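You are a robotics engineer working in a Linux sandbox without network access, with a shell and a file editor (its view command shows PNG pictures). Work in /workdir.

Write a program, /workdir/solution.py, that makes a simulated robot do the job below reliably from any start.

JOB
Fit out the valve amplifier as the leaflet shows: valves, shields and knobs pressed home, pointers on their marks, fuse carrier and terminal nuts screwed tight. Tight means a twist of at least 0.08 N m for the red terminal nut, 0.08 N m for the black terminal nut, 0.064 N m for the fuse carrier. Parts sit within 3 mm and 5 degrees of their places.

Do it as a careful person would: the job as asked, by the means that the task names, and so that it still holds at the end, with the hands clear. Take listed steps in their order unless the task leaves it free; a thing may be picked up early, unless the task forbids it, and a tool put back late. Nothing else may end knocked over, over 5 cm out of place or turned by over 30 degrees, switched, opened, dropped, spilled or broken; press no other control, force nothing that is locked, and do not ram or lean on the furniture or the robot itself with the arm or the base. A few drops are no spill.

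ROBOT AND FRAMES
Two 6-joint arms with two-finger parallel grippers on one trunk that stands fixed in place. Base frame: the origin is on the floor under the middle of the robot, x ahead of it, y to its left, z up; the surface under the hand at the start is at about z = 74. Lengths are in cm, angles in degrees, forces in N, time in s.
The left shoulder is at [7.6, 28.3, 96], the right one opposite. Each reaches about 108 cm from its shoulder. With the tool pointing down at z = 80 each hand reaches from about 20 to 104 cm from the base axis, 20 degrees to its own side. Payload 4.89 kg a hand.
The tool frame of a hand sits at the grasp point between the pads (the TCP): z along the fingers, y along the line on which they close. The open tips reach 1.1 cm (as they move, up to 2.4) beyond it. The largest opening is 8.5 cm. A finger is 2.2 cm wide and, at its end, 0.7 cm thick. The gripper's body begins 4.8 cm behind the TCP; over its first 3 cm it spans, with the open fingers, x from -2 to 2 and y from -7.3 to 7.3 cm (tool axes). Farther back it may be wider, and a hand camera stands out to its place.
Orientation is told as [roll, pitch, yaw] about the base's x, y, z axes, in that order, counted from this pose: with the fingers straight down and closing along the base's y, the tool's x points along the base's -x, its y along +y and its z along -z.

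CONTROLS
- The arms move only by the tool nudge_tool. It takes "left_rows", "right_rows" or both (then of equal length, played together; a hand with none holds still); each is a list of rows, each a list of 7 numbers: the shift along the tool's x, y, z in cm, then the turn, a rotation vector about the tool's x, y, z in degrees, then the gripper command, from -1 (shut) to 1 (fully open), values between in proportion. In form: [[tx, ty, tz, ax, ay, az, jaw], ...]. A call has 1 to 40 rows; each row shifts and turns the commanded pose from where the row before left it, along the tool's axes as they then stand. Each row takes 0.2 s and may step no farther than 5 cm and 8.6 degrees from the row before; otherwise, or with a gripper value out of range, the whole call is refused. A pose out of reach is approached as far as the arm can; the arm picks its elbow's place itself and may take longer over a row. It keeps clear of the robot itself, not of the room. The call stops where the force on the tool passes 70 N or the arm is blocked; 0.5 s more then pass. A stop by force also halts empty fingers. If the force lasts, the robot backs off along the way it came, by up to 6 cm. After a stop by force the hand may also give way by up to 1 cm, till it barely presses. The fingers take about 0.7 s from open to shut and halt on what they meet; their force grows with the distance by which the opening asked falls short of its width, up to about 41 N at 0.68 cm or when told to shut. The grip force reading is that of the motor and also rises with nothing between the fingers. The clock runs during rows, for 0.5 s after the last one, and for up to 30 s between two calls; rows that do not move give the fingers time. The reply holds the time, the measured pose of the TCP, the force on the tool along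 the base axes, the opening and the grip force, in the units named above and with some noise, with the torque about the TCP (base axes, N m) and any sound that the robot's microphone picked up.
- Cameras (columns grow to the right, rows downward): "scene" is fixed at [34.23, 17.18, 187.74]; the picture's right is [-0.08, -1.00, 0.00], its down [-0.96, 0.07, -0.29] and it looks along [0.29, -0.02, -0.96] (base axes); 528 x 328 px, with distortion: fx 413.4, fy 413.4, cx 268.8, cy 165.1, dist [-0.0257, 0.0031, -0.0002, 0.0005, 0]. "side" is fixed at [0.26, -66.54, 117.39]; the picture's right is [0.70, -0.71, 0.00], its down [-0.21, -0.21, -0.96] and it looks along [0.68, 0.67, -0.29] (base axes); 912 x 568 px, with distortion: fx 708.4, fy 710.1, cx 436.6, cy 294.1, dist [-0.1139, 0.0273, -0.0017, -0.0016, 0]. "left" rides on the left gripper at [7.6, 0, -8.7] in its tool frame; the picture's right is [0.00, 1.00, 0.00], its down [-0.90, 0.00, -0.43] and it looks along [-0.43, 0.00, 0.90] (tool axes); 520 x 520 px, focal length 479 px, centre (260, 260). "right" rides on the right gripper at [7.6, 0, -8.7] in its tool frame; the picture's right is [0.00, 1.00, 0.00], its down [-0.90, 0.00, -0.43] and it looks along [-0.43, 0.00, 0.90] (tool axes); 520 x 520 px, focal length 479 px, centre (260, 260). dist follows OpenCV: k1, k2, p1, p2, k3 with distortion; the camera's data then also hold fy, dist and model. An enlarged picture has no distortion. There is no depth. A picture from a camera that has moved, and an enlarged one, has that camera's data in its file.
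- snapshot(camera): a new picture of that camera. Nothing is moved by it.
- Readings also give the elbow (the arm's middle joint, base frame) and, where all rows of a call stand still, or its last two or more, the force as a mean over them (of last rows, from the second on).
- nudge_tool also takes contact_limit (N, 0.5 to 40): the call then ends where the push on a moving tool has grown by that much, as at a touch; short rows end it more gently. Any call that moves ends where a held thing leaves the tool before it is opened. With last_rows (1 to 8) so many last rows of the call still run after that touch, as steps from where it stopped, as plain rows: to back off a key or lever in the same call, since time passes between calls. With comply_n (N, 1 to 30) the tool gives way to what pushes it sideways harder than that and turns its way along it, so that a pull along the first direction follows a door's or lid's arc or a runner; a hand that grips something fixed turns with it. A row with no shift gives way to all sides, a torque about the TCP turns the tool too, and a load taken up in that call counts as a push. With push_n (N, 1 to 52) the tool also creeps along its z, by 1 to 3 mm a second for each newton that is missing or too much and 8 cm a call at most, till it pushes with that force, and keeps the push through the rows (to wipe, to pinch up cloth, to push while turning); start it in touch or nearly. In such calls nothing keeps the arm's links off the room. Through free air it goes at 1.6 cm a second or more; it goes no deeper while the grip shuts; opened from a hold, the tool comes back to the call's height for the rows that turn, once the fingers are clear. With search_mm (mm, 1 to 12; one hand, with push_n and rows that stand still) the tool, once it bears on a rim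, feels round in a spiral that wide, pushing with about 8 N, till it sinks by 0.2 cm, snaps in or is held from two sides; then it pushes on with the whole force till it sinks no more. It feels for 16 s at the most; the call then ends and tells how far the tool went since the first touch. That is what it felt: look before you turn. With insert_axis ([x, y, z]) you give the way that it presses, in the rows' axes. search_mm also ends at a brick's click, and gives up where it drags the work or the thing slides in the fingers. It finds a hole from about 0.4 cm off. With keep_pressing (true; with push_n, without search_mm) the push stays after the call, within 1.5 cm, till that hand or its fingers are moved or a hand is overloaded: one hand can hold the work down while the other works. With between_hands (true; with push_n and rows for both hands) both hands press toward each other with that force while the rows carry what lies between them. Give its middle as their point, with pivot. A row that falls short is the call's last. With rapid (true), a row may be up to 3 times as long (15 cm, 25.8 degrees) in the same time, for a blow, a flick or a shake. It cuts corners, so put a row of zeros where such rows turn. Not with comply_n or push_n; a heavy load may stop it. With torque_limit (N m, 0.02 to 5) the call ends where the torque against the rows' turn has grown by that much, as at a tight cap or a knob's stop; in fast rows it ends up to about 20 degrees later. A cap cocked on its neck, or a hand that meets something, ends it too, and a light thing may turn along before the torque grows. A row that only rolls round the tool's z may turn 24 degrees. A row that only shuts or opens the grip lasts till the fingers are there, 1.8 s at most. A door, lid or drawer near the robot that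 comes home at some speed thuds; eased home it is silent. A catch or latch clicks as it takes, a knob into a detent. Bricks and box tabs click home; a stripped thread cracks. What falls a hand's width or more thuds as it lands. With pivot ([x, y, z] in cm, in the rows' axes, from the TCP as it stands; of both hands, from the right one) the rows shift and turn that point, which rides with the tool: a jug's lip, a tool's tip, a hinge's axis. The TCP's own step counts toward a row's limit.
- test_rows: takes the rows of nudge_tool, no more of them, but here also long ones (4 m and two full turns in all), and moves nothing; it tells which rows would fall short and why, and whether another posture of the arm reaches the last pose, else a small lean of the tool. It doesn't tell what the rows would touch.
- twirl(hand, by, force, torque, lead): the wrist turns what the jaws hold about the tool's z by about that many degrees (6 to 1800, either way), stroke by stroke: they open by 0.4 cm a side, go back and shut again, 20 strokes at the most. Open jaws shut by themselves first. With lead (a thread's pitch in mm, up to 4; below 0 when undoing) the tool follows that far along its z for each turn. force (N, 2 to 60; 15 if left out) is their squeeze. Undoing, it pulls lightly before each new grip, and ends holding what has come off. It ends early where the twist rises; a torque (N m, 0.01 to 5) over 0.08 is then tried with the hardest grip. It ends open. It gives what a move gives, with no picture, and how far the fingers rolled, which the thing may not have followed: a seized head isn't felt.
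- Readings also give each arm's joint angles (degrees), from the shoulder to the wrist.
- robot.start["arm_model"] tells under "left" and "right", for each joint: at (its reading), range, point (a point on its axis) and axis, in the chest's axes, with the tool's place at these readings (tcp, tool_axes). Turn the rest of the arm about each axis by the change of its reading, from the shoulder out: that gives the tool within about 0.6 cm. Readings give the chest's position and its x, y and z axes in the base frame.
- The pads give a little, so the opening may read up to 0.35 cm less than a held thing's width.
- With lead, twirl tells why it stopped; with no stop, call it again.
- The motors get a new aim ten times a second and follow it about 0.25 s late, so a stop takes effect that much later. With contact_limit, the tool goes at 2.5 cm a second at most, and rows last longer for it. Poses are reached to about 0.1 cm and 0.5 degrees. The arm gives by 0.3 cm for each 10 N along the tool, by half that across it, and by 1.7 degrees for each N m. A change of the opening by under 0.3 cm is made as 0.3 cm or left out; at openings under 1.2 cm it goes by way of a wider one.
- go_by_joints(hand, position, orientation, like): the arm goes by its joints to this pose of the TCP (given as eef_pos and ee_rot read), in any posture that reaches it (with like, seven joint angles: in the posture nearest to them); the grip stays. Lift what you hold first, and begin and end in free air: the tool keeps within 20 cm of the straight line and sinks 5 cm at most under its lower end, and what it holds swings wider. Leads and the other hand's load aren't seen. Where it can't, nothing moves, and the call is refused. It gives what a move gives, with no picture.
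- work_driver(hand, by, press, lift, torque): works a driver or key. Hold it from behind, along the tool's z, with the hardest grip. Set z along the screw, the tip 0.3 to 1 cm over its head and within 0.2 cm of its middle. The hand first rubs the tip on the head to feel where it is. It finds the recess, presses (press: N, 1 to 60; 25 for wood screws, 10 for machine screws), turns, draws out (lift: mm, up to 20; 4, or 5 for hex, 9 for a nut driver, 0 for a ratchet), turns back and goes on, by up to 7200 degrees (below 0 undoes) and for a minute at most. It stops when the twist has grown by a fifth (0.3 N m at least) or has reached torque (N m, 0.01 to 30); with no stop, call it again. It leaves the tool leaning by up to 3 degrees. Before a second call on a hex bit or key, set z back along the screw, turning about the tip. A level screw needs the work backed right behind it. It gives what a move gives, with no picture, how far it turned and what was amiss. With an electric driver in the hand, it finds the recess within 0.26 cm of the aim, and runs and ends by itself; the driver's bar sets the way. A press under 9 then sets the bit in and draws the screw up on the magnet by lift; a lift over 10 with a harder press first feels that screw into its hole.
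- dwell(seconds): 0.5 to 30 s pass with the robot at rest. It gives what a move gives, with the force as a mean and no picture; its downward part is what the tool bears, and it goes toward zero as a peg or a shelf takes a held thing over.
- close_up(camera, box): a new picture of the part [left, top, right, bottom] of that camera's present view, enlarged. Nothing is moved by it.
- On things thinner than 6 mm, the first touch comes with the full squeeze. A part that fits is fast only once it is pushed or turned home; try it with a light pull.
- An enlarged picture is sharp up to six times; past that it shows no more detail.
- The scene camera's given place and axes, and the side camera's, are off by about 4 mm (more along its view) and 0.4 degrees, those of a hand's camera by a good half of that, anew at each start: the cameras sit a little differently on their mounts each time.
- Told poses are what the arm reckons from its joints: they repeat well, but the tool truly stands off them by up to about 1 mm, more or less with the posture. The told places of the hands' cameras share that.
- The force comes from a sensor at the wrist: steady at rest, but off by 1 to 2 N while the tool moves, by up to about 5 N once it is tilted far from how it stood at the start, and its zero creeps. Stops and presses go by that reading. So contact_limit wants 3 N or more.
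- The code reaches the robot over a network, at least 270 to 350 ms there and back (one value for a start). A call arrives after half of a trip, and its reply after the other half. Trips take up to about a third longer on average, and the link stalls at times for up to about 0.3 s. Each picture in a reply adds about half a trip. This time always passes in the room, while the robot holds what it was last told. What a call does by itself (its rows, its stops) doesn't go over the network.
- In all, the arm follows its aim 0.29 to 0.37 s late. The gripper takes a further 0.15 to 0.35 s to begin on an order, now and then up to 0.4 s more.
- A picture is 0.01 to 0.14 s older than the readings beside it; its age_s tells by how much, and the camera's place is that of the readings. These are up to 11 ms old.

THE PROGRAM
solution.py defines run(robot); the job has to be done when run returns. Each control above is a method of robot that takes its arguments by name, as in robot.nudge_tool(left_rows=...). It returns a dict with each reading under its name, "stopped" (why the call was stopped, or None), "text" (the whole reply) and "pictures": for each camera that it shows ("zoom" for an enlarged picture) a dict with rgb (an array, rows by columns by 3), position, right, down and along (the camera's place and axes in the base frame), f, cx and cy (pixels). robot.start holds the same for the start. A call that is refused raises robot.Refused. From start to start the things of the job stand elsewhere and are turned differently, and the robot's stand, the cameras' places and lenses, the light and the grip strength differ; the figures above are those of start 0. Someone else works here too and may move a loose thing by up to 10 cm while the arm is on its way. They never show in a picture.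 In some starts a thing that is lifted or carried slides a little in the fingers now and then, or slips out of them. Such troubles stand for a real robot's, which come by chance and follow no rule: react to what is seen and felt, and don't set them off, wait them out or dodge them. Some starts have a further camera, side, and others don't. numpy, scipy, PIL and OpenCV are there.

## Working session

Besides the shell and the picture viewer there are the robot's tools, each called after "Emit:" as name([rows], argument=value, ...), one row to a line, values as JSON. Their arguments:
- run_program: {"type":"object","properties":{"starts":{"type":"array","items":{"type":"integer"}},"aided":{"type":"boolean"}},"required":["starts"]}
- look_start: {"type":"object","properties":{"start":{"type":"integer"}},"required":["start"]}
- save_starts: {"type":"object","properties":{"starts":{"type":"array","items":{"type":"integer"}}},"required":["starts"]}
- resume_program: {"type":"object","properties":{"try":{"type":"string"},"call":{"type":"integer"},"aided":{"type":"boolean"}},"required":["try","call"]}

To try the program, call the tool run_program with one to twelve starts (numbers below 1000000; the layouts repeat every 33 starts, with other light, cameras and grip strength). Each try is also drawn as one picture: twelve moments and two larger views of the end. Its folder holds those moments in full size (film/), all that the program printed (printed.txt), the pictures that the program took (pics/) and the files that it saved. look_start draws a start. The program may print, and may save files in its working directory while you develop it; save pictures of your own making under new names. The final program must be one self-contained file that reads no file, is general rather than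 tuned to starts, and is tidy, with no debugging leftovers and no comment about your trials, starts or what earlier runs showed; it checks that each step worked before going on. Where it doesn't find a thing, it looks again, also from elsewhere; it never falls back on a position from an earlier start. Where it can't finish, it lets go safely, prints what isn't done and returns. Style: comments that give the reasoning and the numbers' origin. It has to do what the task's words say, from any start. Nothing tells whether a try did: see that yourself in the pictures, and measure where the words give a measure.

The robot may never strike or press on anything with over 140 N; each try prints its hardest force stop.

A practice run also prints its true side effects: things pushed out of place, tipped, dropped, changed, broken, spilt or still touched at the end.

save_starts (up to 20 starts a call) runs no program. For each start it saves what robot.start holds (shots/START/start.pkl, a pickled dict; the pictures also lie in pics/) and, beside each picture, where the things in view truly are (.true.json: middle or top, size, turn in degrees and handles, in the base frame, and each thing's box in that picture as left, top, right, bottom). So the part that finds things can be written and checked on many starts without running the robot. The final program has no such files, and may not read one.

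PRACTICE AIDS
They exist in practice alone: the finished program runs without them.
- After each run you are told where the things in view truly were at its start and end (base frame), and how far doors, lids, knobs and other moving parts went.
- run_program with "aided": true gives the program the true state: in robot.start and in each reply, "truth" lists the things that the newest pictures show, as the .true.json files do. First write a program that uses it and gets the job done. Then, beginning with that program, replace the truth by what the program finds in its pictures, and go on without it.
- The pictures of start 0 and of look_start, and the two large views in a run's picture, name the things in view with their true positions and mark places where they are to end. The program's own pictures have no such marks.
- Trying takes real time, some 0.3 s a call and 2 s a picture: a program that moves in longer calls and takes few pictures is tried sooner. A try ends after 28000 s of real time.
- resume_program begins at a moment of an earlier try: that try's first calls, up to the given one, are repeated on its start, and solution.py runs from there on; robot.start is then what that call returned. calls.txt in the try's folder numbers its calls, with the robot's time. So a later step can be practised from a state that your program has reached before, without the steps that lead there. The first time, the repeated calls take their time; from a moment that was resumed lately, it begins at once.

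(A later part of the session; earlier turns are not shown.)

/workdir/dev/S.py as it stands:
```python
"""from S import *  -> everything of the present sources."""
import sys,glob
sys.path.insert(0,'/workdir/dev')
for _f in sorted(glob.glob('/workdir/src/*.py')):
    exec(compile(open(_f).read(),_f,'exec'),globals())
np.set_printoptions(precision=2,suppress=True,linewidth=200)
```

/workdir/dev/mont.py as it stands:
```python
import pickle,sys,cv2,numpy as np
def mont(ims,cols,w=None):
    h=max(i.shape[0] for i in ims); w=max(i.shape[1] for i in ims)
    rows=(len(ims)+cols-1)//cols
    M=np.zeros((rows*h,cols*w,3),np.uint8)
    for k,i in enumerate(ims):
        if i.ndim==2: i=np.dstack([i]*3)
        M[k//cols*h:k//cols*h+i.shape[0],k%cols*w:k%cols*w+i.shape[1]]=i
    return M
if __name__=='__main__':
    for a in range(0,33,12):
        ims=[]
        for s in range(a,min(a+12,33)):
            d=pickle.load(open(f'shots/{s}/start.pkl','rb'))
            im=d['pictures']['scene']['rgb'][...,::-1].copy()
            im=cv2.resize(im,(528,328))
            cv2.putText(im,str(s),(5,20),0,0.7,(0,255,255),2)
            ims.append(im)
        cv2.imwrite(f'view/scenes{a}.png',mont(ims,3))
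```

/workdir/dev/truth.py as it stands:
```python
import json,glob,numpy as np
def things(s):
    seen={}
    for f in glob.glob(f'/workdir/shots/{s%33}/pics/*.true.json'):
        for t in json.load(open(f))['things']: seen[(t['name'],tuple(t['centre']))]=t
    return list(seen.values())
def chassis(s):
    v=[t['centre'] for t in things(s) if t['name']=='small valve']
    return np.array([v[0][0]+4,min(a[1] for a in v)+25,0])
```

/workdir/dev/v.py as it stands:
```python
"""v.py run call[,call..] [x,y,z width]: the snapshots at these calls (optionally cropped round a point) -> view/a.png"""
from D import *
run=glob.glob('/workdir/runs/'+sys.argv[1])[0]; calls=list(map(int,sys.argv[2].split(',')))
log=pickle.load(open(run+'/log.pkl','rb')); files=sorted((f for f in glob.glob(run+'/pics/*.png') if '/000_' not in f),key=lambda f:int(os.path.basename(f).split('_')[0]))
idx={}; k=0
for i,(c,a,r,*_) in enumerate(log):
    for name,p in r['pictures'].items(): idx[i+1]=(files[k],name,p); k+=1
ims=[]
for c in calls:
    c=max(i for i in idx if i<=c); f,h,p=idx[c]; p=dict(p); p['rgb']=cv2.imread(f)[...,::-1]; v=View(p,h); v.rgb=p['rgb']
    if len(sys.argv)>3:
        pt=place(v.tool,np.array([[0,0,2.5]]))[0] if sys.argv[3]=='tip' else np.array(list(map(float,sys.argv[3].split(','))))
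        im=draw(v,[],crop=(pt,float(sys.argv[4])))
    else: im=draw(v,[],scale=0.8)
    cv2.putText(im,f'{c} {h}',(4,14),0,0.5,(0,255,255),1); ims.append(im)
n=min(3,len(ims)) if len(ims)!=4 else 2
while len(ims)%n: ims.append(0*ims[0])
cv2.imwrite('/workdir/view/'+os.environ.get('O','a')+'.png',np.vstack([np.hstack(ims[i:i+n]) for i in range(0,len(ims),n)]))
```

```bash
cd /workdir; cat src/60_finding.py; 
```

```text
# ----------------------------------------------------------------------------
# Finding the bench
# ----------------------------------------------------------------------------

def find_board(views):
    """The bench frame to about a centimetre, from the green mat's outline: the
    mat is green but for the chassis and racks, and the table round it is not.
    Gives the frame and a score from 0 to 1."""
    xy = grid(np.arange(-25, 18, 2.1), np.arange(-46, 47, 2.7))
    marks = np.column_stack([xy, ground_height(xy)])
    green = within(xy, GREEN_MAT) & (marks[:, 2] == MAT)
    weights = np.where(green, 1 / green.sum(), -1 / (~green).sum())
    greenness = []
    for view in views:
        r, g, b = np.moveaxis(view.colour, -1, 0)
        greenness.append(np.clip((np.minimum(g - r, g - b) + 0.03) / 0.12, 0, 1))

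    def score(guesses):
        x, y, yaw = guesses.T
        points = place(level_frame(x, y, TABLE_HEIGHT, yaw), marks)
        seen = []
        for view, image in zip(views, greenness):
            pixels = view.project(points)[0]
            seen.append(sample(image, pixels) * view.frames(pixels))
        return np.max(seen, 0) @ weights

    guesses = grid(np.arange(50, 106, 5), np.arange(-40, 41, 5), np.arange(-36, 37, 12))
    guesses = guesses[np.argsort(-score(guesses))[:6]]
    guesses, scores = climb(score, guesses, (2.5, 2.5, 5), rounds=9)
    x, y, yaw = guesses[scores.argmax()]
    return level_frame(x, y, TABLE_HEIGHT, yaw), scores.max()


def find_sockets(bench, views):
    """Corrects the bench frame to a few millimetres by the sockets' dark holes in
    their white rings. Gives the mean contrast between the two."""
    sockets = POWERS + PREAMPS
    circle = heading(middles(8) * 360)
    marks = np.array([[a.x, a.y, DECK + a.shape.length] + share * a.shape.radius * circle
                      for share in (0.25, 0.78) for a in sockets]).reshape(-1, 3)
    for view in views:
        view.expect(bench.furniture())
    shown = [view.shows(place(bench.frame, marks)).reshape(2, -1).all(0) for view in views]

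    def score(guesses):
        x, y, yaw = guesses.T
        points = place(level_frame(x, y, TABLE_HEIGHT, yaw), marks)
        total = 0
        for view, seen in zip(views, shown):
            hole, ring = np.split(sample(view.colour[..., 1], view.project(points)[0]), 2, -1)
            total = total + np.clip(ring - hole, -0.5, 0.7) @ seen
        return total / max(np.sum(shown), 40)

    steps = np.arange(-2.8, 2.9, 0.4)
    guesses = [*bench.frame.p[:2], bearing(bench.frame.R[:, 0])] + grid(steps, steps, (-2, 0, 2))
    guesses, scores = climb(score, guesses[np.argsort(-score(guesses))[:2]], (0.3, 0.3, 1))
    x, y, yaw = guesses[scores.argmax()]
    bench.frame = level_frame(x, y, TABLE_HEIGHT, yaw)
    return scores.max()


def straight_edge(start, end, spacing):
    """Points along a line, and their tangents."""
    start, end = np.array(start, float), np.array(end, float)
    shares = middles(max(3, round(length(end - start) / spacing)))[:, None]
    return start + shares * (end - start), np.tile(unit(end - start), (len(shares), 1))


def board_lines():
    """The outlines of the mat and of the racks' tops, in the bench frame."""
    lines = []
    for (x0, x1), (y0, y1), (_, z) in [GREEN_MAT, *RACKS]:
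        corners = [(x0, y0, z), (x1, y0, z), (x1, y1, z), (x0, y1, z)]
        lines += [straight_edge(corners[k - 1], corners[k], 1.5) for k in range(4)]
    return map(np.concatenate, zip(*lines))


def bench_outlines(bench, view, seats, with_board=False):
    """The edges of these seats that the view should show: points and tangents."""
    outlines = [seat.shape.edges(bench.foot_of(seat), bench.frame.R[:, 2], view.camera.p)
                for seat in seats]
    if with_board:
        points, tangents = board_lines()
        outlines.append((place(bench.frame, points), tangents @ bench.frame.R.T, points[:, 2] > 0))
    points, tangents, seen = map(np.concatenate, zip(*outlines))
    seen &= view.shows(points)
    return points[seen], tangents[seen]


def coarse_shift(view, points, tangents, reach):
    """The shift of the camera across its view that lays the edges best on the picture's."""
    steps = np.linspace(-reach, reach, 15)
    shifts = grid(steps, steps, [0]) @ view.camera.R.T
    return shifts[crispness(view, points - shifts[:, None], tangents, reach / 8).sum(-1).argmax()]


def calibrate(bench, views):
    """Fits the bench frame and the mounts of the hands' cameras together to the
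    bench's edges. Seen from several sides they can't stand in for each other.
    Gives the mounts."""
    # The leeways are the data sheet's: the bench, each mount, each posture's own error.
    leeway = [2, 2, 0.3, 1e-4, 1e-4, 0.05] + 2 * ([0.2] * 3 + [0.004] * 3) + [0.05] * 3 * len(views)
    drift = np.zeros(len(leeway))
    for k, view in enumerate(views):
        view.expect(bench.furniture())
        points, tangents = bench_outlines(bench, view, SEATS)
        if len(points) > 100:
            drift[18 + 3 * k:21 + 3 * k] = coarse_shift(view, points, tangents, 1.1)
    # The board's edges run in close pairs, so they join in only once the fit is near.
    for reach, with_board in ((0.25, False), (0.3, False), (0.25, False), (0.25, True),
                              (0.15, True), (0.1, True), (0.1, True)):
        mounts = {hand: moved(IDENTITY, drift[6 * k + 6:6 * k + 12], np.zeros(3))
                  for k, hand in enumerate(HANDS)}
        found, jacobian = [], []
        for k, view in enumerate(views):
            own, mount = slice(18 + 3 * k, 21 + 3 * k), 6 + 6 * HANDS.index(view.source)
            view.camera = shifted(compose(view.told, mounts[view.source]), drift[own])
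            points, tangents = bench_outlines(bench, view, SEATS, with_board)
            if len(points) > (10 if with_board else 100):
                found.append(find_edges(view, points, tangents, reach))
                block = np.zeros((len(points), len(leeway)))
                block[:, :6] = slopes(found[-1], bench.frame.p)
                block[:, mount:mount + 6] = -slopes(found[-1], view.camera.p) @ np.kron(np.eye(2), view.camera.R)
                block[:, own] = -found[-1].normals
                jacobian.append(block)
        if not found:
            raise Trouble("the chassis is in none of the hands' pictures")
        step = robust_step(np.vstack(jacobian), found, 0.5 * reach, drift, leeway)
        bench.frame = moved(bench.frame, step[:6], bench.frame.p)
        drift += step
    return mounts, support(found)


def find_drag(bench, view):
    """The shift of the chassis that lays its seats best on the picture's edges, and their
    support. It is sought within 3 cm, which is half the distance between like seats."""
    points, tangents = bench_outlines(bench, view, SEATS)
    points, tangents = place(inverse(bench.chassis), points), tangents @ bench.chassis.R

    def outline(guesses):
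        x, y, yaw = guesses.T
        frame = compose(bench.chassis, level_frame(x, y, 0, yaw))
        return place(frame, points), tangents @ np.swapaxes(frame.R, -1, -2)

    def score(guesses, width=0.08):
        return crispness(view, *outline(guesses), width).mean(-1)

    steps = np.arange(-3, 3.1, 0.3)
    guesses = grid(steps, steps, np.arange(-9, 10, 1.5))
    guesses = guesses[np.argsort(-np.concatenate([score(a, 0.2) for a in np.split(guesses, 21)]))[:12]]
    guesses, scores = climb(score, guesses, (0.2, 0.2, 1), rounds=8)
    x, y, yaw = best = guesses[scores.argmax()]
    return level_frame(x, y, 0, yaw), support([find_edges(view, *outline(best), 0.12)])


def find_leaflet(bench, views):
    """The leaflet's frame, from its base sheet's outline: bare wood shows just outside
    it in some view, and in none just inside. The views must expect no leaflet."""
    def outline(grow):
        w = LEAFLET_HALF_WIDTH + grow
        corners = [(LEAFLET_DEPTH - 4, w, 0), (-grow, w, 0), (-grow, -w, 0), (LEAFLET_DEPTH - 4, -w, 0)]
        return np.vstack([a + middles(10)[:, None] * np.subtract(b, a) for a, b in zip(corners, corners[1:])])

    marks = np.array([outline(grow) for grow in (0.3, 1.2, -0.3, -1.2)]).reshape(-1, 3)
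    cells = grid(np.arange(8, 34, 0.25), np.arange(-36, 36, 0.25), [0])
    wood = np.max([tints_at([view], bench.at(*cells.T))[:, TINTS.index("wood")] for view in views], 0)
    wood = wood.reshape(104, -1).astype(np.float32)

    def score(guesses):
        x, y, yaw = guesses.T
        points = place(level_frame(x, y, 0, yaw), marks)
        outside, inside = np.split(sample(wood, (points - cells[0])[..., 1::-1] / 0.25), 2, -1)
        return (outside - inside).mean(-1)

    guesses = grid(np.arange(12, 20), np.arange(-9, 10), np.arange(-9, 10, 3))
    guesses, scores = climb(score, guesses[np.argsort(-score(guesses))[:3]], (0.5, 0.5, 1.5))
    x, y, yaw = guesses[scores.argmax()]
    return compose(bench.frame, level_frame(x, y, 0, yaw)), scores.max()


def find_cloths(bench, views):
    """Heaps of whatever else lies on the table: the space that has a strange colour
    in all views, and slopes no more steeply than a crumpled cloth does."""
    ranges = [np.arange(*TABLE[0]), np.arange(*TABLE[1]), np.arange(0.5, 18)]
    cells = grid(*ranges).reshape(*map(len, ranges), 3)
    low = tints_at(views, bench.at(*np.moveaxis(cells[:, :, 1], -1, 0)))[..., TINTS.index("strange")]
    patches, count = ndimage.label(ndimage.binary_opening(low > 0.5, np.ones((2, 2))))
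    heaps = []
    for k in range(1, count + 1):
        patch = ndimage.binary_fill_holes(patches == k)
        if patch.sum() > 20:
            filled = patch[..., None] & (ranges[2] < 1.5 + 1.6 * ndimage.distance_transform_edt(patch)[..., None])
            tints = tints_at(views, bench.at(*cells[filled].T))
            filled[filled] = (tints[:, TINTS.index("strange")] > 0.5) | (tints[:, -1] < 0.5)
            near = ndimage.find_objects(ndimage.binary_dilation(patch, iterations=8).astype(int))[0]
            heaps.append(Heap(bench.frame, cells[near][0, 0, 0], filled[near]))
    return heaps
```

```bash
cd /workdir; cat src/65_parts.py src/55_colours.py
```

```text
# ----------------------------------------------------------------------------
# Finding the parts
# ----------------------------------------------------------------------------

LEAST_MERIT, CLOSE_MERIT, SURE_MERIT = 0.25, 0.33, 0.45


def part_edges(part, views, reach):
    found = []
    for view in views:
        points, tangents, seen = part.shape.edges(part.pose.p, part.axis, view.camera.p)
        seen = seen & view.shows(points)
        if seen.sum() > 5:
            found.append(find_edges(view, points[seen], tangents[seen], reach))
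    return found


def fitted(part, views, leeway, axes=np.eye(3), reaches=(0.4, 0.3, 0.2, 0.12), pivot=0.5):
    """The part moved onto its edges in the views, and their support. It has so much leeway
    along these axes (cm) and about them (radians), at this share of its length."""
    basis, drift = np.kron(np.eye(2), axes), np.zeros(6)
    for reach in reaches:
        found, about = part_edges(part, views, reach), part.pose.p + pivot * (part.top - part.pose.p)
        if not found:
            return part, 0.0
        jacobian = np.vstack([slopes(edges, about) for edges in found]) @ basis
        step = robust_step(jacobian, found, reach / 2, drift, leeway)
        drift += step
        part = replace(part, pose=moved(part.pose, basis @ step, about))
    return part, support(part_edges(part, views, 0.12))


def poses_of(shape, guesses):
    """Poses from rows of: the middle, and the axis at any length."""
    axes = unit(guesses[:, 3:])
    return Pose(guesses[:, :3] - axes * shape.length / 2, axes_about(axes))


def float_height(bench, shape, poses):
    """How far a part so placed is above the ground."""
    s = np.linspace(0, shape.length, 9)
    axis = poses.R[..., 2]
    points = bench.local(poses.p[:, None] + s[:, None] * axis[:, None])
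    radii = np.array([shape.radius_at(a) for a in s]) * length(axis[:, None, :2])
    in_hole = (length(points[:, :1, :2] - RACK_HOLES[:, :2]) < 0.4).any(-1) & (axis[:, 2] > 0.97)
    return (points[..., 2] - radii - ground_height(points)).min(-1) + in_hole * shape.sections[0].s1


def likeness(bench, shape, poses, views):
    """How well the tints agree with a part so placed, 1 at best, less for floating or sinking."""
    tints = tints_at(views, place(poses, shape.inside))
    agree = np.take_along_axis(tints, shape.inside_tints[None, :, None], -1)[..., 0].mean(-1)
    return agree - 0.3 * np.maximum(np.abs(float_height(bench, shape, poses)) - 0.15, 0)


def outline_score(shape, poses, views, width):
    """The share of a part's edges that have an edge of the pictures within `width`."""
    total, count = 0, 3
    for view in views:
        points, tangents, seen = (a[:, ::2] for a in shape.edges(poses.p, poses.R[..., 2], view.camera.p))
        seen = seen & view.shows(points)
        total = total + (crispness(view, points, tangents, width) * seen).sum(-1)
        count = count + seen.sum(-1)
    return total / count


def thinned(points, spacing):
    """The numbers of those points that keep this far from all earlier ones."""
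    left, kept = np.arange(len(points)), []
    while len(left):
        kept.append(left[0])
        left = left[length(points[left] - points[left[0]]) > spacing]
    return np.array(kept, int)


def spots(bench, views, around=None, radius=np.inf):
    """Points just above the ground where the tints say that something is."""
    xy = grid(np.arange(*TABLE[0], 0.4), np.arange(*TABLE[1], 0.4))
    xy = xy[(length(xy[:, None] - RACK_HOLES[:, :2]) > RACK_HOLES[:, 3] + 0.5).all(-1)]
    points = bench.at(*xy.T, ground_height(xy) + 1.1)
    if around is not None:
        points = points[length((points - around)[:, :2]) < radius]
    tints = tints_at(views, points)
    strength = np.maximum(tints[:, [TINTS.index(a) for a in ("grey", "red", "brown")]].sum(-1),
                          0.7 * tints[:, TINTS.index("dim")])
    points = points[np.argsort(-strength)[:min((strength > 0.3).sum(), 5000)]]
    return points[thinned(points, 0.7)]


def resting_guesses(bench, shape, places):
    """For each place, the ways in which a shape can stand there or lie across it."""
    axes = np.vstack([UP, -UP, heading(middles(24) * 360)])
    guesses = np.dstack(np.broadcast_arrays(*places.T[..., None], *axes.T)).reshape(-1, 6)
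    guesses[:, 2] -= float_height(bench, shape, poses_of(shape, guesses))
    return guesses.reshape(len(places), len(axes), 6)


def nearest_views(views, point, count):
    """The views that show the point in most detail."""
    return sorted((view for view in views if view.shows(point)),
                  key=lambda view: length(view.camera.p - point) / view.f)[:count]


def best_fit(bench, shape, guesses, views):
    """The best fit that these guesses lead to, as (merit, part). The best guess that
    stands, the best on its head and a few that lie each get their chance."""
    def score(rows):
        poses = poses_of(shape, rows)
        return outline_score(shape, poses, views, 0.15) + likeness(bench, shape, poses, views)

    guesses = guesses[np.argsort(-score(guesses))]
    lying = guesses[np.abs(guesses[:, 5]) < 0.5]
    guesses = np.vstack([guesses[guesses[:, 5] > 0.5][:1], guesses[guesses[:, 5] < -0.5][:1],
                         lying[thinned(lying[:, 3:], 0.45)[:4]]])
    lies = np.abs(guesses[:, None, 5:]) < 0.5
    spread = np.where(lies, [0.25, 0.25, 0.1, 0.12, 0.12, 0.01 * shape.length], [0.25, 0.25, 0.05, 0, 0, 0])
    guesses, scores = climb(score, guesses, spread, rounds=4, tries=20)
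    fits = [fitted(Part(shape, Pose(*pose)), views, [0.5] * 3 + [0.3] * 3, reaches=(0.3, 0.2, 0.12))
            for pose in zip(*poses_of(shape, guesses[scores > scores.max() - 0.3]))]
    return max(((merit(bench, part, views, edges), part) for part, edges in fits), key=lambda a: a[0])


def candidates(bench, shape, views, places, count):
    """The shape fitted at the places whose tints suit it best, as (merit, part)."""
    guesses = resting_guesses(bench, shape, places)
    scores = likeness(bench, shape, poses_of(shape, guesses.reshape(-1, 6)), views).reshape(len(places), -1)
    rankings = [(np.s_[:], scores.max(1), count)]
    if shape.large:
        # A standing valve shows little of its tints from above, so its outline counts too.
        standing = np.where(scores[:, 0] > 0.3, scores[:, 0], 0)
        if standing.any():
            poses = poses_of(shape, guesses[standing > 0, 0])
            standing[standing > 0] += 3 * outline_score(shape, poses, views, 0.35)
        rankings.append((np.s_[:1], standing, 4))
    found = []
    for ways, ranking, count in rankings:
        order = np.argsort(-ranking)
        for k in order[thinned(places[order], 0.8 + shape.radius)[:count]]:
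            if ranking[k] > 0.3:
                near = (length(places - places[k]) < 1.3)[:, None] & (scores[:, ways] > scores[k, ways].max() - 0.5)
                found.append(best_fit(bench, shape, guesses[:, ways][near], nearest_views(views, places[k], 4)))
    return found


def in_racks(bench, shape, views):
    """The shape fitted in each rack hole that is made for it, as (merit, part)."""
    plug, found = shape.sections[0], []
    for x, y, z, radius in RACK_HOLES:
        part = Part(shape, Pose(bench.at(x, y, z - plug.s1), bench.frame.R))
        if 0 < radius - plug.r0 < 0.2 and plug.s1 < shape.length - 1.2:
            near = nearest_views(views, part.middle, 4)
            part, edges = fitted(part, near, [0.1] * 3 + [0.03] * 3, reaches=(0.25, 0.15))
            found.append((merit(bench, part, near, edges), part))
    return found


def merit(bench, part, views, edges):
    """How sure it is that the part is there. The edges count most."""
    return edges * (0.4 + 0.6 * max(likeness(bench, part.shape, stack([part.pose]), views)[0], 0))


def overlap(part, solids):
    core = np.linspace(part.pose.p, part.top, 12)[1:-1]
    return min(clearance(solids, *part.spheres()), clearance(solids, core, 0.25)) < -0.45


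def find_parts(bench, views, wanted, around=None, radius=np.inf):
    """Looks for these shapes wherever no known part lies. Large shapes come first,
    since a small one can pass for a piece of them. Of each size the sure finds come
    first, which leaves fewer places to try for the rest."""
    wanted, found = list(wanted), []
    places = spots(bench, views, around, radius)
    for large, least in itertools.product((True, False), (SURE_MERIT, LEAST_MERIT)):
        taken = [solid for part in bench.parts + found for solid in part.solids()]
        places = places[clearance(taken, places[:, None], 0) > 0.2]
        options = []
        for shape in dict.fromkeys(a for a in wanted if a.large == large):
            options += in_racks(bench, shape, views)
            if len(places):
                options += candidates(bench, shape, views, places, 4 + 2 * wanted.count(shape))
        for score, part in sorted(options, key=lambda a: -a[0]):
            if score > least and part.shape in wanted and not overlap(part, taken):
                wanted.remove(part.shape)
                found.append(part)
                taken += part.solids()
    return found


def top_views(part, views):
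    """The views that show the part's top face at a slant of 20 degrees or more."""
    return [view for view in views if view.shows(part.top) and angle(view.camera.p - part.top, part.axis) < 70]


def read_pointer(knob, views):
    """The knob with its x along its pointer, a bright bar on its top, and how
    clearly that shows, from 0 to 1."""
    rolls = knob.pose.R @ turn(np.arange(0, 360, 4)[:, None] * UP)
    marks = grid(np.linspace(0.25, 1.05, 6), (0, -0.25, 0.25), [POINTER_HEIGHT])
    contrast = 0
    for view in views:
        pixels = view.project(place(Pose(knob.pose.p, rolls), marks))[0]
        light = sample(view.colour, pixels).mean(-1).reshape(len(rolls), -1, 3)
        contrast = contrast + np.clip((light[..., 0] - light[..., 1:].max(-1)) / 0.4, 0, 1).mean(-1) / len(views)
    R = rolls[contrast.argmax()]
    # The bar's long edges give its direction. Its offset is left free, so that a
    # small error in the knob's place does not pass for a turn.
    marks = grid(np.linspace(0.25, 1.15, 16), (-POINTER_HALF_WIDTH, POINTER_HALF_WIDTH), [POINTER_HEIGHT])
    for _ in range(3):
        turns = []
        for view in views:
            points = place(Pose(knob.pose.p, R), marks)
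            edges = find_edges(view, points, np.tile(R[:, 0], (len(marks), 1)), 0.09)
            terms = np.column_stack([marks[:, 0], marks[:, 1] > 0, marks[:, 1] < 0])
            jacobian = dot(edges.normals, R[:, 1])[:, None] * terms
            turns.append(robust_step(jacobian, [edges], 0.03, np.zeros(3), [1, 0.3, 0.3])[0])
        R = R @ turn(np.degrees(np.mean(turns)) * UP)
    return replace(knob, pose=Pose(knob.pose.p, R)), contrast.max()


def top_mark(part, views):
    """How clearly what marks a knob's or a shield's top shows there; a half if it can't be seen."""
    views = top_views(part, views)
    if not views or part.shape not in (KNOB, SHIELD):
        return 0.5
    if part.shape is KNOB:
        return read_pointer(part, views)[1]
    rim = heading(middles(24) * 360) @ part.pose.R.T
    return support([find_edges(view, part.top + SHIELD_HOLE * rim, np.cross(part.axis, rim), 0.15)
                    for view in views], 0.07)


def measured(bench, part, views):
    """The part as close views show it, and its merit. From afar a stubby part may
    have been taken to lie any way round, and a shield's ends look alike."""
    options = [fitted(part, views, [0.5] * 3 + [0.3] * 3)[0]]
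    if not part.shape.large:
        guesses = resting_guesses(bench, part.shape, part.middle[None])[0]
        options.append(best_fit(bench, part.shape, guesses, views)[1])
    rated = []
    for guess in options + [a.flipped() for a in options]:
        guess, edges = fitted(guess, views, [0.3] * 3 + [0.2] * 3, reaches=(0.3, 0.2, 0.12))
        score = merit(bench, guess, views, edges)
        rated.append((score + 0.5 * top_mark(guess, views), score, guess))
    _, score, part = max(rated, key=lambda a: a[0])
    if angle(part.axis, UP) < 4:
        # It stands on its foot, so it is as upright as the bench is level.
        part = replace(part, pose=swung(part.pose, UP, part.middle))
    if part.shape is KNOB and top_views(part, views):
        part = read_pointer(part, top_views(part, views))[0]
    return part, score


def way_up_is_clear(part, views):
    return part.shape not in (KNOB, SHIELD) or top_mark(part, views) > 0.58


def in_hand(held, views):
    """The held part, in the tool frame, as the views show it, and its edges' support. The first
    view is its own hand's. The pads keep it in their middle plane, but in that it may have slid,
    and turned about the grip. In one view its distance shows only by its size, which is too unsure
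    (a nut is an octagon, 1.85 to 2 cm across): then it is taken to slide only along itself."""
    shape, tool, stereo = held.shape, views[0].tool, len(views) > 1
    ray = unit((held.middle - CAMERA.p) * (X + UP))
    own, sight = (np.column_stack([np.cross(Y, a), Y, a]) for a in (held.axis, ray))
    share = np.clip(dot(1.2 * UP - held.pose.p, held.axis) / shape.length, 0, 1)
    grip = held.pose.p + share * (held.top - held.pose.p)

    def posed(slides):
        turned = turn(slides[:, 2:] * Y)
        return compose(tool, compose(Pose(slides[:, :2] @ own.T[::2] + grip - turned @ grip, turned), held.pose))

    def score(slides):
        return outline_score(shape, posed(slides), views, 0.12) - 0.03 * length(slides * [1, 1, 0.1])

    steps = np.linspace(-1.5, 1.5, 11)
    slides = grid(steps if stereo else [0], steps, np.linspace(-24, 24, 9))
    slides, _ = climb(score, slides[np.argsort(-score(slides))[:4]], (0.15 * stereo, 0.15, 3), rounds=4, tries=20)
    # The part counts as where it was gripped, within a millimetre, unless another
    # place suits clearly better.
    reaches, leeway = (0.2, 0.15, 0.1), [0.1, 0.08, 0.1 if stereo else 0.03, 0.01, 0.04, 0.01]
    part, edges = fitted(Part(shape, compose(tool, held.pose)), views, leeway, tool.R @ sight, reaches, share)
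    to_beat, leeway = edges + 0.15, [0.3 if stereo else 0.03, 0.08, 0.3, 0.01, 0.15, 0.01]
    for pose in zip(*posed(slides)):
        other, its_edges = fitted(Part(shape, Pose(*pose)), views, leeway, tool.R @ own, reaches, share)
        if its_edges > to_beat:
            part, edges, to_beat = other, its_edges, its_edges
    if shape is KNOB:
        part = read_pointer(part, views[:1])[0]
    return Part(shape, compose(inverse(tool), part.pose)), edges


def bareness(bench, part, seat, views):
    """How clearly those edges show that a part on this seat would hide."""
    found = []
    for view in views:
        under = [Part(seat.shape, Pose(bench.foot_of(seat), bench.chassis.R))]
        under += [a for a in bench.parts if a.seat is seat and a.shape is not part.shape]
        points, tangents, seen = under[-1].shape.edges(under[-1].pose.p, UP, view.camera.p)
        seen &= view.shows(points) & hidden(part.solids(), view.camera.p, points + 0.1 * UP)
        if seen.sum() > 5:
            found.append(find_edges(view, points[seen], tangents[seen], 0.12))
    return support(found)


def seen_on_seat(bench, step, seat, views):
    """The step's part as the views show it on this seat, and its edges' support. From above
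    its height shows poorly, so it counts as home unless another height suits clearly better."""
    home, shape = bench.home(step, seat), step.shape

    def posed(guesses):
        axes = unit(np.column_stack([np.radians(guesses[:, :2]), np.ones(len(guesses))]))
        return Pose(home.p + guesses[:, 2:] * UP, axes_about(axes, home.R[:, 0]))

    # Only a tall part can lean by much: its foot has a little play in the seat.
    leans = np.arange(-6, 7, 1.5) if shape.length > 5 else [0]
    best, most = None, -1
    for height in np.arange(0, step.rim - step.home + 0.2, 0.25):
        guesses = posed(grid(leans, leans, [height]))
        guess = Part(shape, pick_out(guesses, outline_score(shape, guesses, views, 0.1).argmax()))
        part, edges = fitted(guess, views, [0.05, 0.05, 0.15 if height else 0.08, 0.03, 0.03, 0.01],
                             reaches=(0.2, 0.15, 0.1), pivot=0.1)
        if edges - 0.05 * (height > 0) > most:
            best, most = (part, edges), edges - 0.05 * (height > 0)
    part, edges = best
    if shape is KNOB and top_views(part, views):
        part = read_pointer(part, top_views(part, views))[0]
    return part, edges
# ----------------------------------------------------------------------------
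# Colours
# ----------------------------------------------------------------------------

# Brightness, warmth (red over blue) and greenness, all as logarithms, measured in
# the hand cameras' pictures with their cast taken out. Shade only lowers the first.
GROUND_HUES = np.array([(0, 0, 0), (0, 0.44, 0.03), (-0.57, -0.02, 0.17), (0.08, 0.19, 0)])
# Warmth and greenness of each material, and how far each scatters.
CHROMAS = {"wood": (0.44, 0.03, 0.08, 0.035), "mat": (-0.02, 0.17, 0.06, 0.04),
           "mat's edge": (0.21, 0.1, 0.09, 0.035), "deck": (0.19, 0, 0.05, 0.025),
           "grey": (0.03, -0.035, 0.1, 0.04), "red": (1.06, -0.46, 0.25, 0.1),
           "brown": (0.72, -0.18, 0.17, 0.06)}


def hues(view):
    r, g, b = np.moveaxis(cv2.GaussianBlur(view.colour, (0, 0), 0.8)[::2, ::2], -1, 0)
    return np.dstack([(r + g + b) / 3, r - b, g - (r + b) / 2])


def colour_cast(views):
    """What one camera and the light add to all hues, from the bench's known colours."""
    return np.median(np.vstack([(hues(view) - GROUND_HUES[view.ground])[view.ground > 0][::7]
                                for view in views]), 0)


def classify(view, cast):
    """Gives the view its tints: how much each pixel looks like each of TINTS. A last
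    channel tells where that means anything, which is in front of a known ground."""
    light, warmth, greenness = np.moveaxis(hues(view) - cast, -1, 0)
    odds = {name: np.exp(-((warmth - w) / dw) ** 2 / 2 - ((greenness - g) / dg) ** 2 / 2)
            for name, (w, g, dw, dg) in CHROMAS.items()}
    odds["deck"] *= view.ground == GROUNDS.index("deck")
    odds["strange"] = np.full(light.shape, np.exp(-4.5 ** 2 / 2))
    total = sum(odds.values())
    tints = {name: a / total for name, a in odds.items()}
    tints["dark"] = tints["grey"] * np.clip(0.7 - (light + 0.3) / 0.6, 0.3, 1)
    tints["steel"] = tints["grey"] * np.clip((light + 0.9) / 0.5, 0.1, 1)
    # Glass mirrors what is round it, so an anode may be no more than darker than the ground.
    darker = np.clip((GROUND_HUES[view.ground, 0] - light - 0.25) / 0.4, 0, 0.8)
    tints["dim"] = np.maximum(tints["dark"], darker * (1 - tints["strange"]))
    known = view.ground > 0
    view.tints = np.dstack([tints[name] * known for name in TINTS] + [known]).astype(np.float32)


def tints_at(views, points):
    """The mean tints at these points over the views that show them; the last
    channel is the number of those views."""
    total = np.zeros(points.shape[:-1] + (len(TINTS) + 1,))
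    for view in views:
        shown = view.shows(points)
        if shown.any():
            total[shown] += sample(view.tints, view.project(points[shown])[0] / 2)
    total[..., :-1] /= total[..., -1:] + 0.1
    return total
```

```bash
cd /workdir/dev; python v.py 026_start405 74,76,78,272,274,276 72.24,-8.24,81.9 16; cat D.py | head -60
```

```text
from S import *
import pickle, time, os
from truth import things, chassis
from mont import mont
def survey(run):
    """views of a logged run, with the told tool pose and opening"""
    log=pickle.load(open(run+'/log.pkl','rb')); files=sorted(f for f in glob.glob(run+'/pics/*.png') if '/000_' not in f)
    out=[]; rd=None; k=0; note=None
    for c,a,r,*_ in log:
        if c=='note': note=a; continue
        if 'left_eef_pos' in r and c not in('snapshot','close_up'): rd=r
        for name,p in r['pictures'].items():
            p=dict(p); p['rgb']=cv2.imread(files[k])[...,::-1]; h=a['camera']
            if h in HANDS:
                tool=Pose(np.array(rd[h+'_eef_pos']),tool_axes(*rd[h+'_ee_rot'])); o=min(rd[h+'_grip_width'],8.5)
                v=View(p,h); v.blockers=finger_solids(v.tool,o); v.opening=o; v.reply=r; v.before=rd
            else: v=View(p,h)
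            v.note=note; v.rgb=p['rgb']; v.file=files[k]; out.append(v); k+=1
    return out
def startno(run): return int(run.split('start')[-1])
def start_scene(s):
    st=pickle.load(open(f'/workdir/shots/{s%33}/start.pkl','rb')); return View(st['pictures']['scene'],'scene')
def draw(view,items,scale=2,gamma=1.3,crop=None):
    im=cv2.resize((255*(view.rgb[...,::-1]/255.)**(1/gamma)).astype(np.uint8),None,fx=scale,fy=scale,interpolation=cv2.INTER_CUBIC)
    for pts,col in items:
        for u,v in (view.project(pts.reshape(-1,3))[0]+0.5)*scale-0.5:
            if abs(u)<1e4 and abs(v)<1e4: cv2.circle(im,(int(u*16),int(v*16)),12,col,-1,cv2.LINE_AA,4)
    if crop is not None:
        c,w=crop; (u,v),d=view.project(c); h=w/2*view.f/d*scale
        M=np.array([[200/h,0,200-(u+.5)*scale*200/h],[0,200/h,200-(v+.5)*scale*200/h]]); im=cv2.warpAffine(im,M,(400,400),flags=cv2.INTER_AREA)
    return im
```

View /workdir/view/a.png

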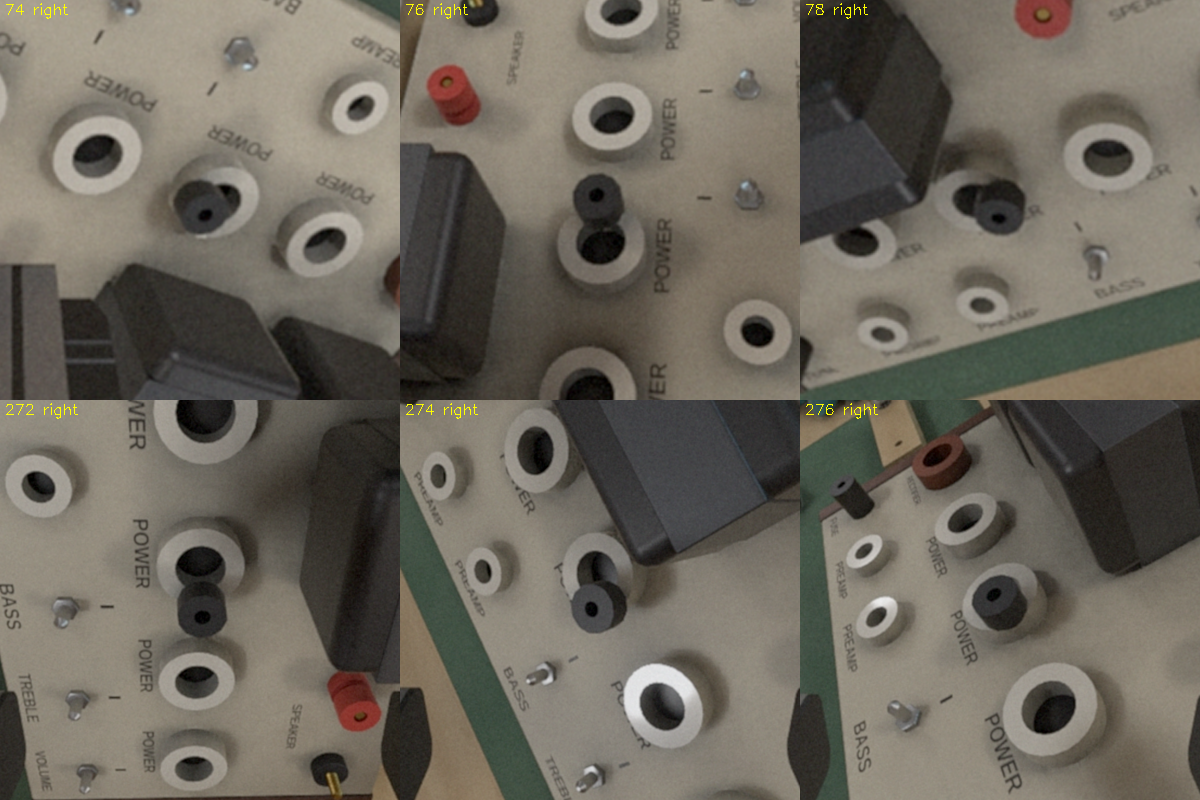

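```bash
cd /workdir; cat src/30_shapes.py; sed -n 1,80p src/50_views.py
```

```text
# ----------------------------------------------------------------------------
# What the things look like
# ----------------------------------------------------------------------------

# All parts and their seats are bodies of revolution, described along s, the
# height above their foot. The sizes are measured in enlarged pictures.
Section = namedtuple("Section", "s0 s1 r0 r1 material")
TINTS = ["grey", "dark", "dim", "steel", "red", "brown", "wood", "strange"]


class Shape:
    """A stack of sections, and the circles (s, r) that show as edges on it.
    Through a valve's glass show its dim anode and the mirror inside its dome."""

    def __init__(self, name, sections, circles, within=()):
        self.name = name
        self.sections = [Section(*a) for a in sections]
        pieces = self.sections + [Section(*a) for a in within]
        self.opaque = [a for a in pieces if a.material not in ("glass", "dome", "pins")]
        self.length = self.sections[-1].s1
        self.radius = max(max(a.r0, a.r1) for a in self.sections)
        self.large, self.stubby = self.length > 6, self.length < 2
        # From above it is taken by its topmost straight stretch: the fingertips'
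        # height there, and its width.
        top = [a for a in self.sections if a.r0 == a.r1][-1]
        self.handle, self.handle_width = max(top.s0 + 0.2, top.s1 - 2.3), 2 * top.r0
        # Edge samples, about 0.45 cm apart: s, r, and the angle round the axis
        # (circles) or the slope and the side (flanks).
        self.circle_points = np.array([
            (s, r, a) for s, r in circles
            for a in np.linspace(-np.pi, np.pi, 4 * max(3, round(3.5 * r)), endpoint=False)])
        self.flank_points = np.array([
            (s0 + k * (s1 - s0), r0 + k * (r1 - r0), (r1 - r0) / (s1 - s0), side)
            for s0, s1, r0, r1, material in pieces if material not in ("pins", "dome", "dim")
            for k in middles(max(2, round((s1 - s0) / 0.45))) for side in (-1, 1)])
        # Points well inside, and the tint that any picture should have there.
        inside = [(0.8 * r0 * heading(90.0 * k + 360 * share) + (s0 + share * (s1 - s0)) * UP,
                   TINTS.index(material)) for s0, s1, r0, _, material in pieces if material in TINTS
                  for share in middles(max(2, round((s1 - s0) / 0.7))) for k in range(4)]
        self.inside, self.inside_tints = (np.array([a[k] for a in inside]) for k in (0, 1))

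    def radius_at(self, s):
        for s0, s1, r0, r1, _ in self.sections:
            if s <= s1:
                break
        return r0 + (r1 - r0) * np.clip((s - s0) / (s1 - s0), 0, 1)

    def edges(self, foot, axis, eye):
        """Points on the edges as seen from the eye, their tangents, and which
        of them the shape does not hide itself. Takes stacks of feet and axes."""
        frame = Pose(foot, axes_about(axis, eye - foot))
        away = np.maximum(dot(eye - foot, frame.R[..., 0]), 1e-3)[..., None]
        above = dot(eye - foot, axis)[..., None]

        s, r, a = self.circle_points.T
        circles = (r * np.cos(a), r * np.sin(a), s, -np.sin(a), np.cos(a), 0, True)
        # A flank is where the surface's tangent plane passes through the eye.
        s, r, slope, side = self.flank_points.T
        grazing = (r + slope * (above - s)) / away
        cos = np.clip(grazing, -1, 1)
        sin = side * np.sqrt(1 - cos * cos)
        flanks = (r * cos, r * sin, s, slope * cos, slope * sin, 1, np.abs(grazing) < 1)
        size = foot.shape[:-1] + (len(self.circle_points),)
        x, y, z, tx, ty, tz, seen = (
            np.concatenate([np.broadcast_to(a, size), np.broadcast_to(b, cos.shape)], -1)
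            for a, b in zip(circles, flanks))

        dx, dz = away - x, above - z
        dz = np.where(np.abs(dz) < 1e-6, 1e-6, dz)
        for s0, s1, r0, r1, _ in self.opaque:
            a, b = (s0 + 0.01 - z) / dz, (s1 - 0.01 - z) / dz
            enter, leave = np.maximum(np.minimum(a, b), 0), np.maximum(a, b)
            t = np.clip((y * y - x * dx) / (dx * dx + y * y), enter, leave)
            radius = r0 + (r1 - r0) * np.clip((z + t * dz - s0) / (s1 - s0), 0, 1)
            inside = np.hypot(x + t * dx, y - t * y) < radius - 0.02
            seen = seen & ~(inside & (leave > enter))
        back = np.swapaxes(frame.R, -1, -2)
        return place(frame, np.stack([x, y, z], -1)), np.stack([tx, ty, tz], -1) @ back, seen


def middles(count):
    return (np.arange(count) + 0.5) / count


POWER_SOCKET = Shape("socket", [(0, 1.2, 1.77, 1.77, "white")], [(1.2, 1.77), (1.2, 0.98)])
SMALL_SOCKET = Shape("socket", [(0, 0.9, 1.19, 1.19, "white")], [(0.9, 1.19), (0.9, 0.56)])
FUSE_HOLDER = Shape("holder", [(0, 2.2, 0.88, 0.88, "dark")], [(0, 0.88), (2.2, 0.88), (2.2, 0.29)])
POST = Shape("post", [(0, 0.75, 0.97, 0.97, "dark"), (0.75, 2.2, 0.2, 0.2, "steel")],
             [(0, 0.97), (0.75, 0.97), (2.2, 0.2)])
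SHAFT = Shape("shaft", [(0, 0.3, 0.5, 0.5, "steel"), (0.3, 1.35, 0.3, 0.3, "steel"),
                        (1.35, 1.6, 0.3, 0.08, "steel")], [(1.6, 0.08)])

POWER_VALVE = Shape(
    "power valve",
    [(0, 1.1, 0.95, 0.95, "pins"), (1.1, 3.35, 1.63, 1.63, "dark"), (3.35, 8.6, 1.45, 1.45, "glass"),
     (8.6, 9.3, 1.45, 1.05, "dome"), (9.3, 9.7, 1.05, 0.3, "dome")],
    [(1.1, 1.63), (3.35, 1.63), (3.98, 1.16), (7.62, 1.16), (8.6, 1.34)],
    [(4.1, 7.5, 0.55, 0.55, "dim"), (8.6, 9.2, 1.34, 0.98, "mirror")])
RECTIFIER = Shape(
    "rectifier valve",
    [(0, 1.1, 0.95, 0.95, "pins"), (1.1, 3.35, 1.63, 1.63, "brown"), (3.35, 6.97, 1.44, 2.09, "glass"),
     (6.97, 8.93, 2.09, 1.5, "glass"), (8.93, 9.9, 1.5, 1.5, "glass"), (9.9, 10.9, 1.5, 0.6, "dome")],
    [(1.1, 1.63), (3.35, 1.63), (3.98, 1.2), (8.52, 1.2), (9.79, 1.39)],
    [(4.1, 8.4, 0.55, 0.55, "dim"), (9.8, 10.4, 1.39, 0.92, "mirror")])
SMALL_VALVE = Shape(
    "small valve",
    [(0, 0.7, 0.55, 0.55, "pins"), (0.7, 4.5, 1.05, 1.05, "glass"), (4.5, 5.4, 1.05, 0.4, "dome")],
    [(1.0, 1.04), (1.39, 0.85), (4.3, 0.88), (5.4, 0.36)],
    [(1.5, 4.0, 0.45, 0.45, "dim"), (4.5, 5.4, 0.9, 0.36, "mirror")])
SHIELD_HOLE = 0.58
SHIELD = Shape("valve shield", [(0, 6.2, 1.385, 1.385, "steel")],
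               [(0, 1.385), (0, 1.245), (6.2, 1.385), (6.2, SHIELD_HOLE)])
POINTER_HEIGHT, POINTER_HALF_WIDTH = 1.85, 0.1
KNOB = Shape("pointer knob", [(0, 1.8, 1.235, 1.235, "dark")], [(0, 1.235), (1.77, 1.195)])
RED_NUT, BLACK_NUT = (
    Shape(name + " terminal nut", [(0, 0.4, 0.7, 0.7, material), (0.4, 1.5, 0.98, 0.98, material)],
          [(0, 0.7), (0, 0.33), (0.4, 0.98), (1.5, 0.98), (1.5, 0.33)])
    for name, material in (("red", "red"), ("black", "dark")))
FUSE_CARRIER = Shape("fuse carrier", [(0, 2.0, 0.265, 0.265, "steel"), (2.0, 3.4, 0.885, 0.885, "grey")],
                     [(0, 0.265), (2.0, 0.885), (3.4, 0.85)])


@dataclass(eq=False)
class Part:
    """A part and its pose: at its foot, z along it, and x along a knob's pointer."""
    shape: Shape
    pose: Pose
    seat: object = None  # once it stands on it
    fast: bool = False  # once it was heard to snap in, or felt to be tight

    @property
    def axis(self):
        return self.pose.R[:, 2]

    @property
    def middle(self):
        return self.pose.p + self.axis * self.shape.length / 2

    @property
    def top(self):
        return self.pose.p + self.axis * self.shape.length

    @property
    def lies(self):
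        return abs(self.axis[2]) < 0.5

    def flipped(self):
        return replace(self, pose=Pose(self.top, self.pose.R * [1, -1, -1]))

    def solids(self):
        """Cylinders; a cone is cut into slices that differ by 1.5 mm at most."""
        solids = []
        for s0, s1, r0, r1, _ in self.shape.sections:
            cuts = np.linspace(0, 1, 2 + min(int(abs(r1 - r0) / 0.15), int((s1 - s0) / 0.6)))
            solids += [cylinder(self.pose, 0, 0, r0 + (a + b) / 2 * (r1 - r0),
                                (s0 + a * (s1 - s0), s0 + b * (s1 - s0))) for a, b in zip(cuts, cuts[1:])]
        return solids

    def spheres(self):
        """Small spheres that line its surface."""
        centres = [(min(r0, r1) - 0.25) * heading(a) + s * UP for s0, s1, r0, r1, _ in self.shape.sections
                   for s in np.linspace(s0 + 0.2, s1 - 0.2, 2 + int((s1 - s0) / 1.5))
                   for a in middles(6) * 360]
        return place(self.pose, np.array(centres)), np.full(len(centres), 0.25)
# ----------------------------------------------------------------------------
# Pictures
# ----------------------------------------------------------------------------

RANDOM = np.random.default_rng(0)
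GROUNDS = [None, "wood", "mat", "deck"]


class View:
    """A picture and its camera. Colours are kept as logarithms, so that light,
    shade and the camera's colour cast only add to them."""

    def __init__(self, picture, source, mount=IDENTITY):
        self.source, self.blockers = source, []
        self.f = picture["f"]
        self.centre = np.array([picture["cx"], picture["cy"]]) - 0.5
        rgb = np.asarray(picture["rgb"], np.float32)
        if "dist" in picture:
            lens = np.array([[self.f, 0, self.centre[0]], [0, picture["fy"], self.centre[1]], [0, 0, 1]])
            ideal = lens.copy()
            ideal[1, 1] = self.f
            rgb = cv2.undistort(rgb, lens, np.array(picture["dist"], float), None, ideal)
        self.size = np.array(rgb.shape[1::-1])
        # The offset keeps the grain of near-black pixels from counting as contrast.
        self.colour = np.log(cv2.GaussianBlur(rgb, (0, 0), 0.9) + 10)
        axes = np.array([picture["right"], picture["down"], picture["along"]], float).T
        self.told = Pose(np.array(picture["position"], float), Rotation.from_matrix(axes).as_matrix())
        self.camera = compose(self.told, mount)
        # For a hand's camera: the tool's pose by the camera's data, and by the arm's reading.
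        self.tool = self.reading = compose(self.told, inverse(CAMERA))

    def aim(self, pose):
        """A pose seen in the picture, as the arm's readings would tell it."""
        return compose(compose(self.reading, inverse(self.tool)), pose)

    def project(self, points):
        """Pixels, and depths along the camera's axis."""
        q = (points - self.camera.p) @ self.camera.R
        depth = np.maximum(q[..., 2], 0.1)
        return self.centre + q[..., :2] * (self.f / depth)[..., None], depth

    def frames(self, pixels, margin=2):
        return (np.abs(pixels - (self.size - 1) / 2) < (self.size - 1) / 2 - margin).all(-1)

    def expect(self, solids):
        """Works out, for every other pixel, how far off the first of these solids
        (or of the robot's own parts) is, and what it is made of."""
        u, v = np.meshgrid(*(np.arange(0, a, 2) for a in self.size))
        rays = np.dstack([(np.dstack([u, v]) - self.centre) / self.f, np.ones(u.shape)]) @ self.camera.R.T
        self.depth = np.full(u.shape, np.inf)
        self.ground = np.zeros(u.shape, int)
        for solid in self.blockers + solids:
            pixels, depth = self.project(solid.corners())
            if depth.max() > 0.1:
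                (u0, v0), (u1, v1) = np.clip([pixels.min(0) / 2, pixels.max(0) / 2 + 2], 0, 999).astype(int)
                part = np.s_[v0:v1, u0:u1] if depth.min() > 0.1 else np.s_[:, :]
                entry = solid.entry(self.camera.p, rays[part])
                self.ground[part][entry < self.depth[part]] = GROUNDS.index(solid.material)
                self.depth[part] = np.minimum(self.depth[part], entry)

    def shows(self, points):
        """Which points are in the picture and not behind what is expected there."""
        pixels, depth = self.project(points)
        u, v = np.moveaxis(np.clip(pixels / 2 + 0.5, 0, self.size // 2 - 1).astype(int), -1, 0)
        return self.frames(pixels) & (depth < self.depth[v, u] + 0.6)

    def across(self, pixels, tangents):
        """The unit normals, in the picture, of edges with these tangents."""
        t = tangents @ self.camera.R
        along = t[..., :2] - (pixels - self.centre) * (t[..., 2:] / self.f)
        return unit(np.stack([along[..., 1], -along[..., 0]], -1))


def sample(image, pixels):
    """The image at these pixels, interpolated."""
    count, width = pixels[..., 0].size, 1024
    flat = np.zeros((count + width - count % width, 2), np.float32)
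    flat[:count] = pixels.reshape(-1, 2)
    values = cv2.remap(image, flat.reshape(-1, width, 2), None, cv2.INTER_LINEAR,
                       borderMode=cv2.BORDER_REPLICATE)
```

```bash
cd /workdir/dev; cat S.py; echo ------; cat R.py; echo ------; cat t_rec.py | head -50; grep -n "ground_height\|float_height" ../src/*.py
```

```text
"""from S import *  -> everything of the present sources."""
import sys,glob
sys.path.insert(0,'/workdir/dev')
for _f in sorted(glob.glob('/workdir/src/*.py')):
    exec(compile(open(_f).read(),_f,'exec'),globals())
np.set_printoptions(precision=2,suppress=True,linewidth=200)
------
"""helpers to rebuild what the program knew in a logged run"""
from D import *
SH={s.name:s for s in (POWER_VALVE,RECTIFIER,SMALL_VALVE,SHIELD,KNOB,RED_NUT,BLACK_NUT,FUSE_CARRIER)}
class Run:
    def __init__(s,name):
        s.dir=glob.glob('/workdir/runs/'+name)[0]; s.log=pickle.load(open(s.dir+'/log.pkl','rb')); s.states=pickle.load(open(s.dir+'/states.pkl','rb'))
        files=sorted((f for f in glob.glob(s.dir+'/pics/*.png') if '/000_' not in f),key=lambda f:int(os.path.basename(f).split('_')[0]))
        s.pics={}; k=0
        for i,(c,a,r,*_) in enumerate(s.log):
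            for n,p in r['pictures'].items(): s.pics[i+1]=(files[k],a.get('camera',n),p); k+=1
        s.notes=open(s.dir+'/notes.txt').read().splitlines()
    def state(s,call): return max((d for d in s.states if d['call']<=call),key=lambda d:d['call'],default=s.states[0])
    def bench(s,call):
        d=s.state(call); b=Bench(Pose(*d['frame'])); seats={a.name:a for a in SEATS}
        if 'dragged' in d: b.dragged=Pose(*d['dragged'])
        b.leaflet=d['leaflet'] and Pose(*d['leaflet']); b.cloths=[Heap(b.frame,c,f) for c,f in d['cloths']]
        b.parts=[Part(SH[n],Pose(*p),seats.get(a),fast) for n,p,a,fast in d['parts']]
        return b
    def reading(s,call):
        for i in range(call-1,-1,-1):
            if 'left_eef_pos' in s.log[i][2]: return s.log[i][2]
    def view(s,call):
        f,h,p=s.pics[call]; p=dict(p); p['rgb']=cv2.imread(f)[...,::-1]; rd=s.reading(call)
        v=View(p,h,Pose(*s.states[0]['arms'][h][0])); v.rgb=p['rgb']; v.call=call
        v.reading=Pose(np.array(rd[h+'_eef_pos']),tool_axes(*rd[h+'_ee_rot'])); v.opening=min(rd[h+'_grip_width'],8.5)
        v.blockers=finger_solids(v.tool,v.opening); return v
    def calls(s,word):
        import re
        return [(int(re.match(r'\[(\d+)',l)[1]),l) for l in s.notes if word in l and l.startswith('[')]
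------
_line_up = Fitter.line_up
def _lu(self, arm, hover, seat):
    if arm.held.shape is KNOB: hover = Pose(hover.p, turn((10 if seat is SHAFTS[0] else -25) * UP) @ hover.R)
    return _line_up(self, arm, hover, seat)
Fitter.line_up = _lu
def _work(self):
    self.scout.survey()
    self.fit(STEPS[3], SHAFTS[0])
    self.fit(STEPS[3], SHAFTS[1])
    self.fit(STEPS[2], HOLDER)
    self.make_good(self.bench.on_seat(STEPS[2], HOLDER), STEPS[2])
    self.make_good(self.bench.on_seat(STEPS[3], SHAFTS[0]), STEPS[3])
Job.work = _work
../src/40_bench.py:84:def ground_height(xy):
../src/60_finding.py:10:    marks = np.column_stack([xy, ground_height(xy)])
../src/65_parts.py:39:def float_height(bench, shape, poses):
../src/65_parts.py:46:    return (points[..., 2] - radii - ground_height(points)).min(-1) + in_hole * shape.sections[0].s1
../src/65_parts.py:53:    return agree - 0.3 * np.maximum(np.abs(float_height(bench, shape, poses)) - 0.15, 0)
../src/65_parts.py:80:    points = bench.at(*xy.T, ground_height(xy) + 1.1)
../src/65_parts.py:94:    guesses[:, 2] -= float_height(bench, shape, poses_of(shape, guesses))
../src/75_plans.py:290:                and np.ptp(float_height(self.bench, part.shape, path)) < 0.2
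```

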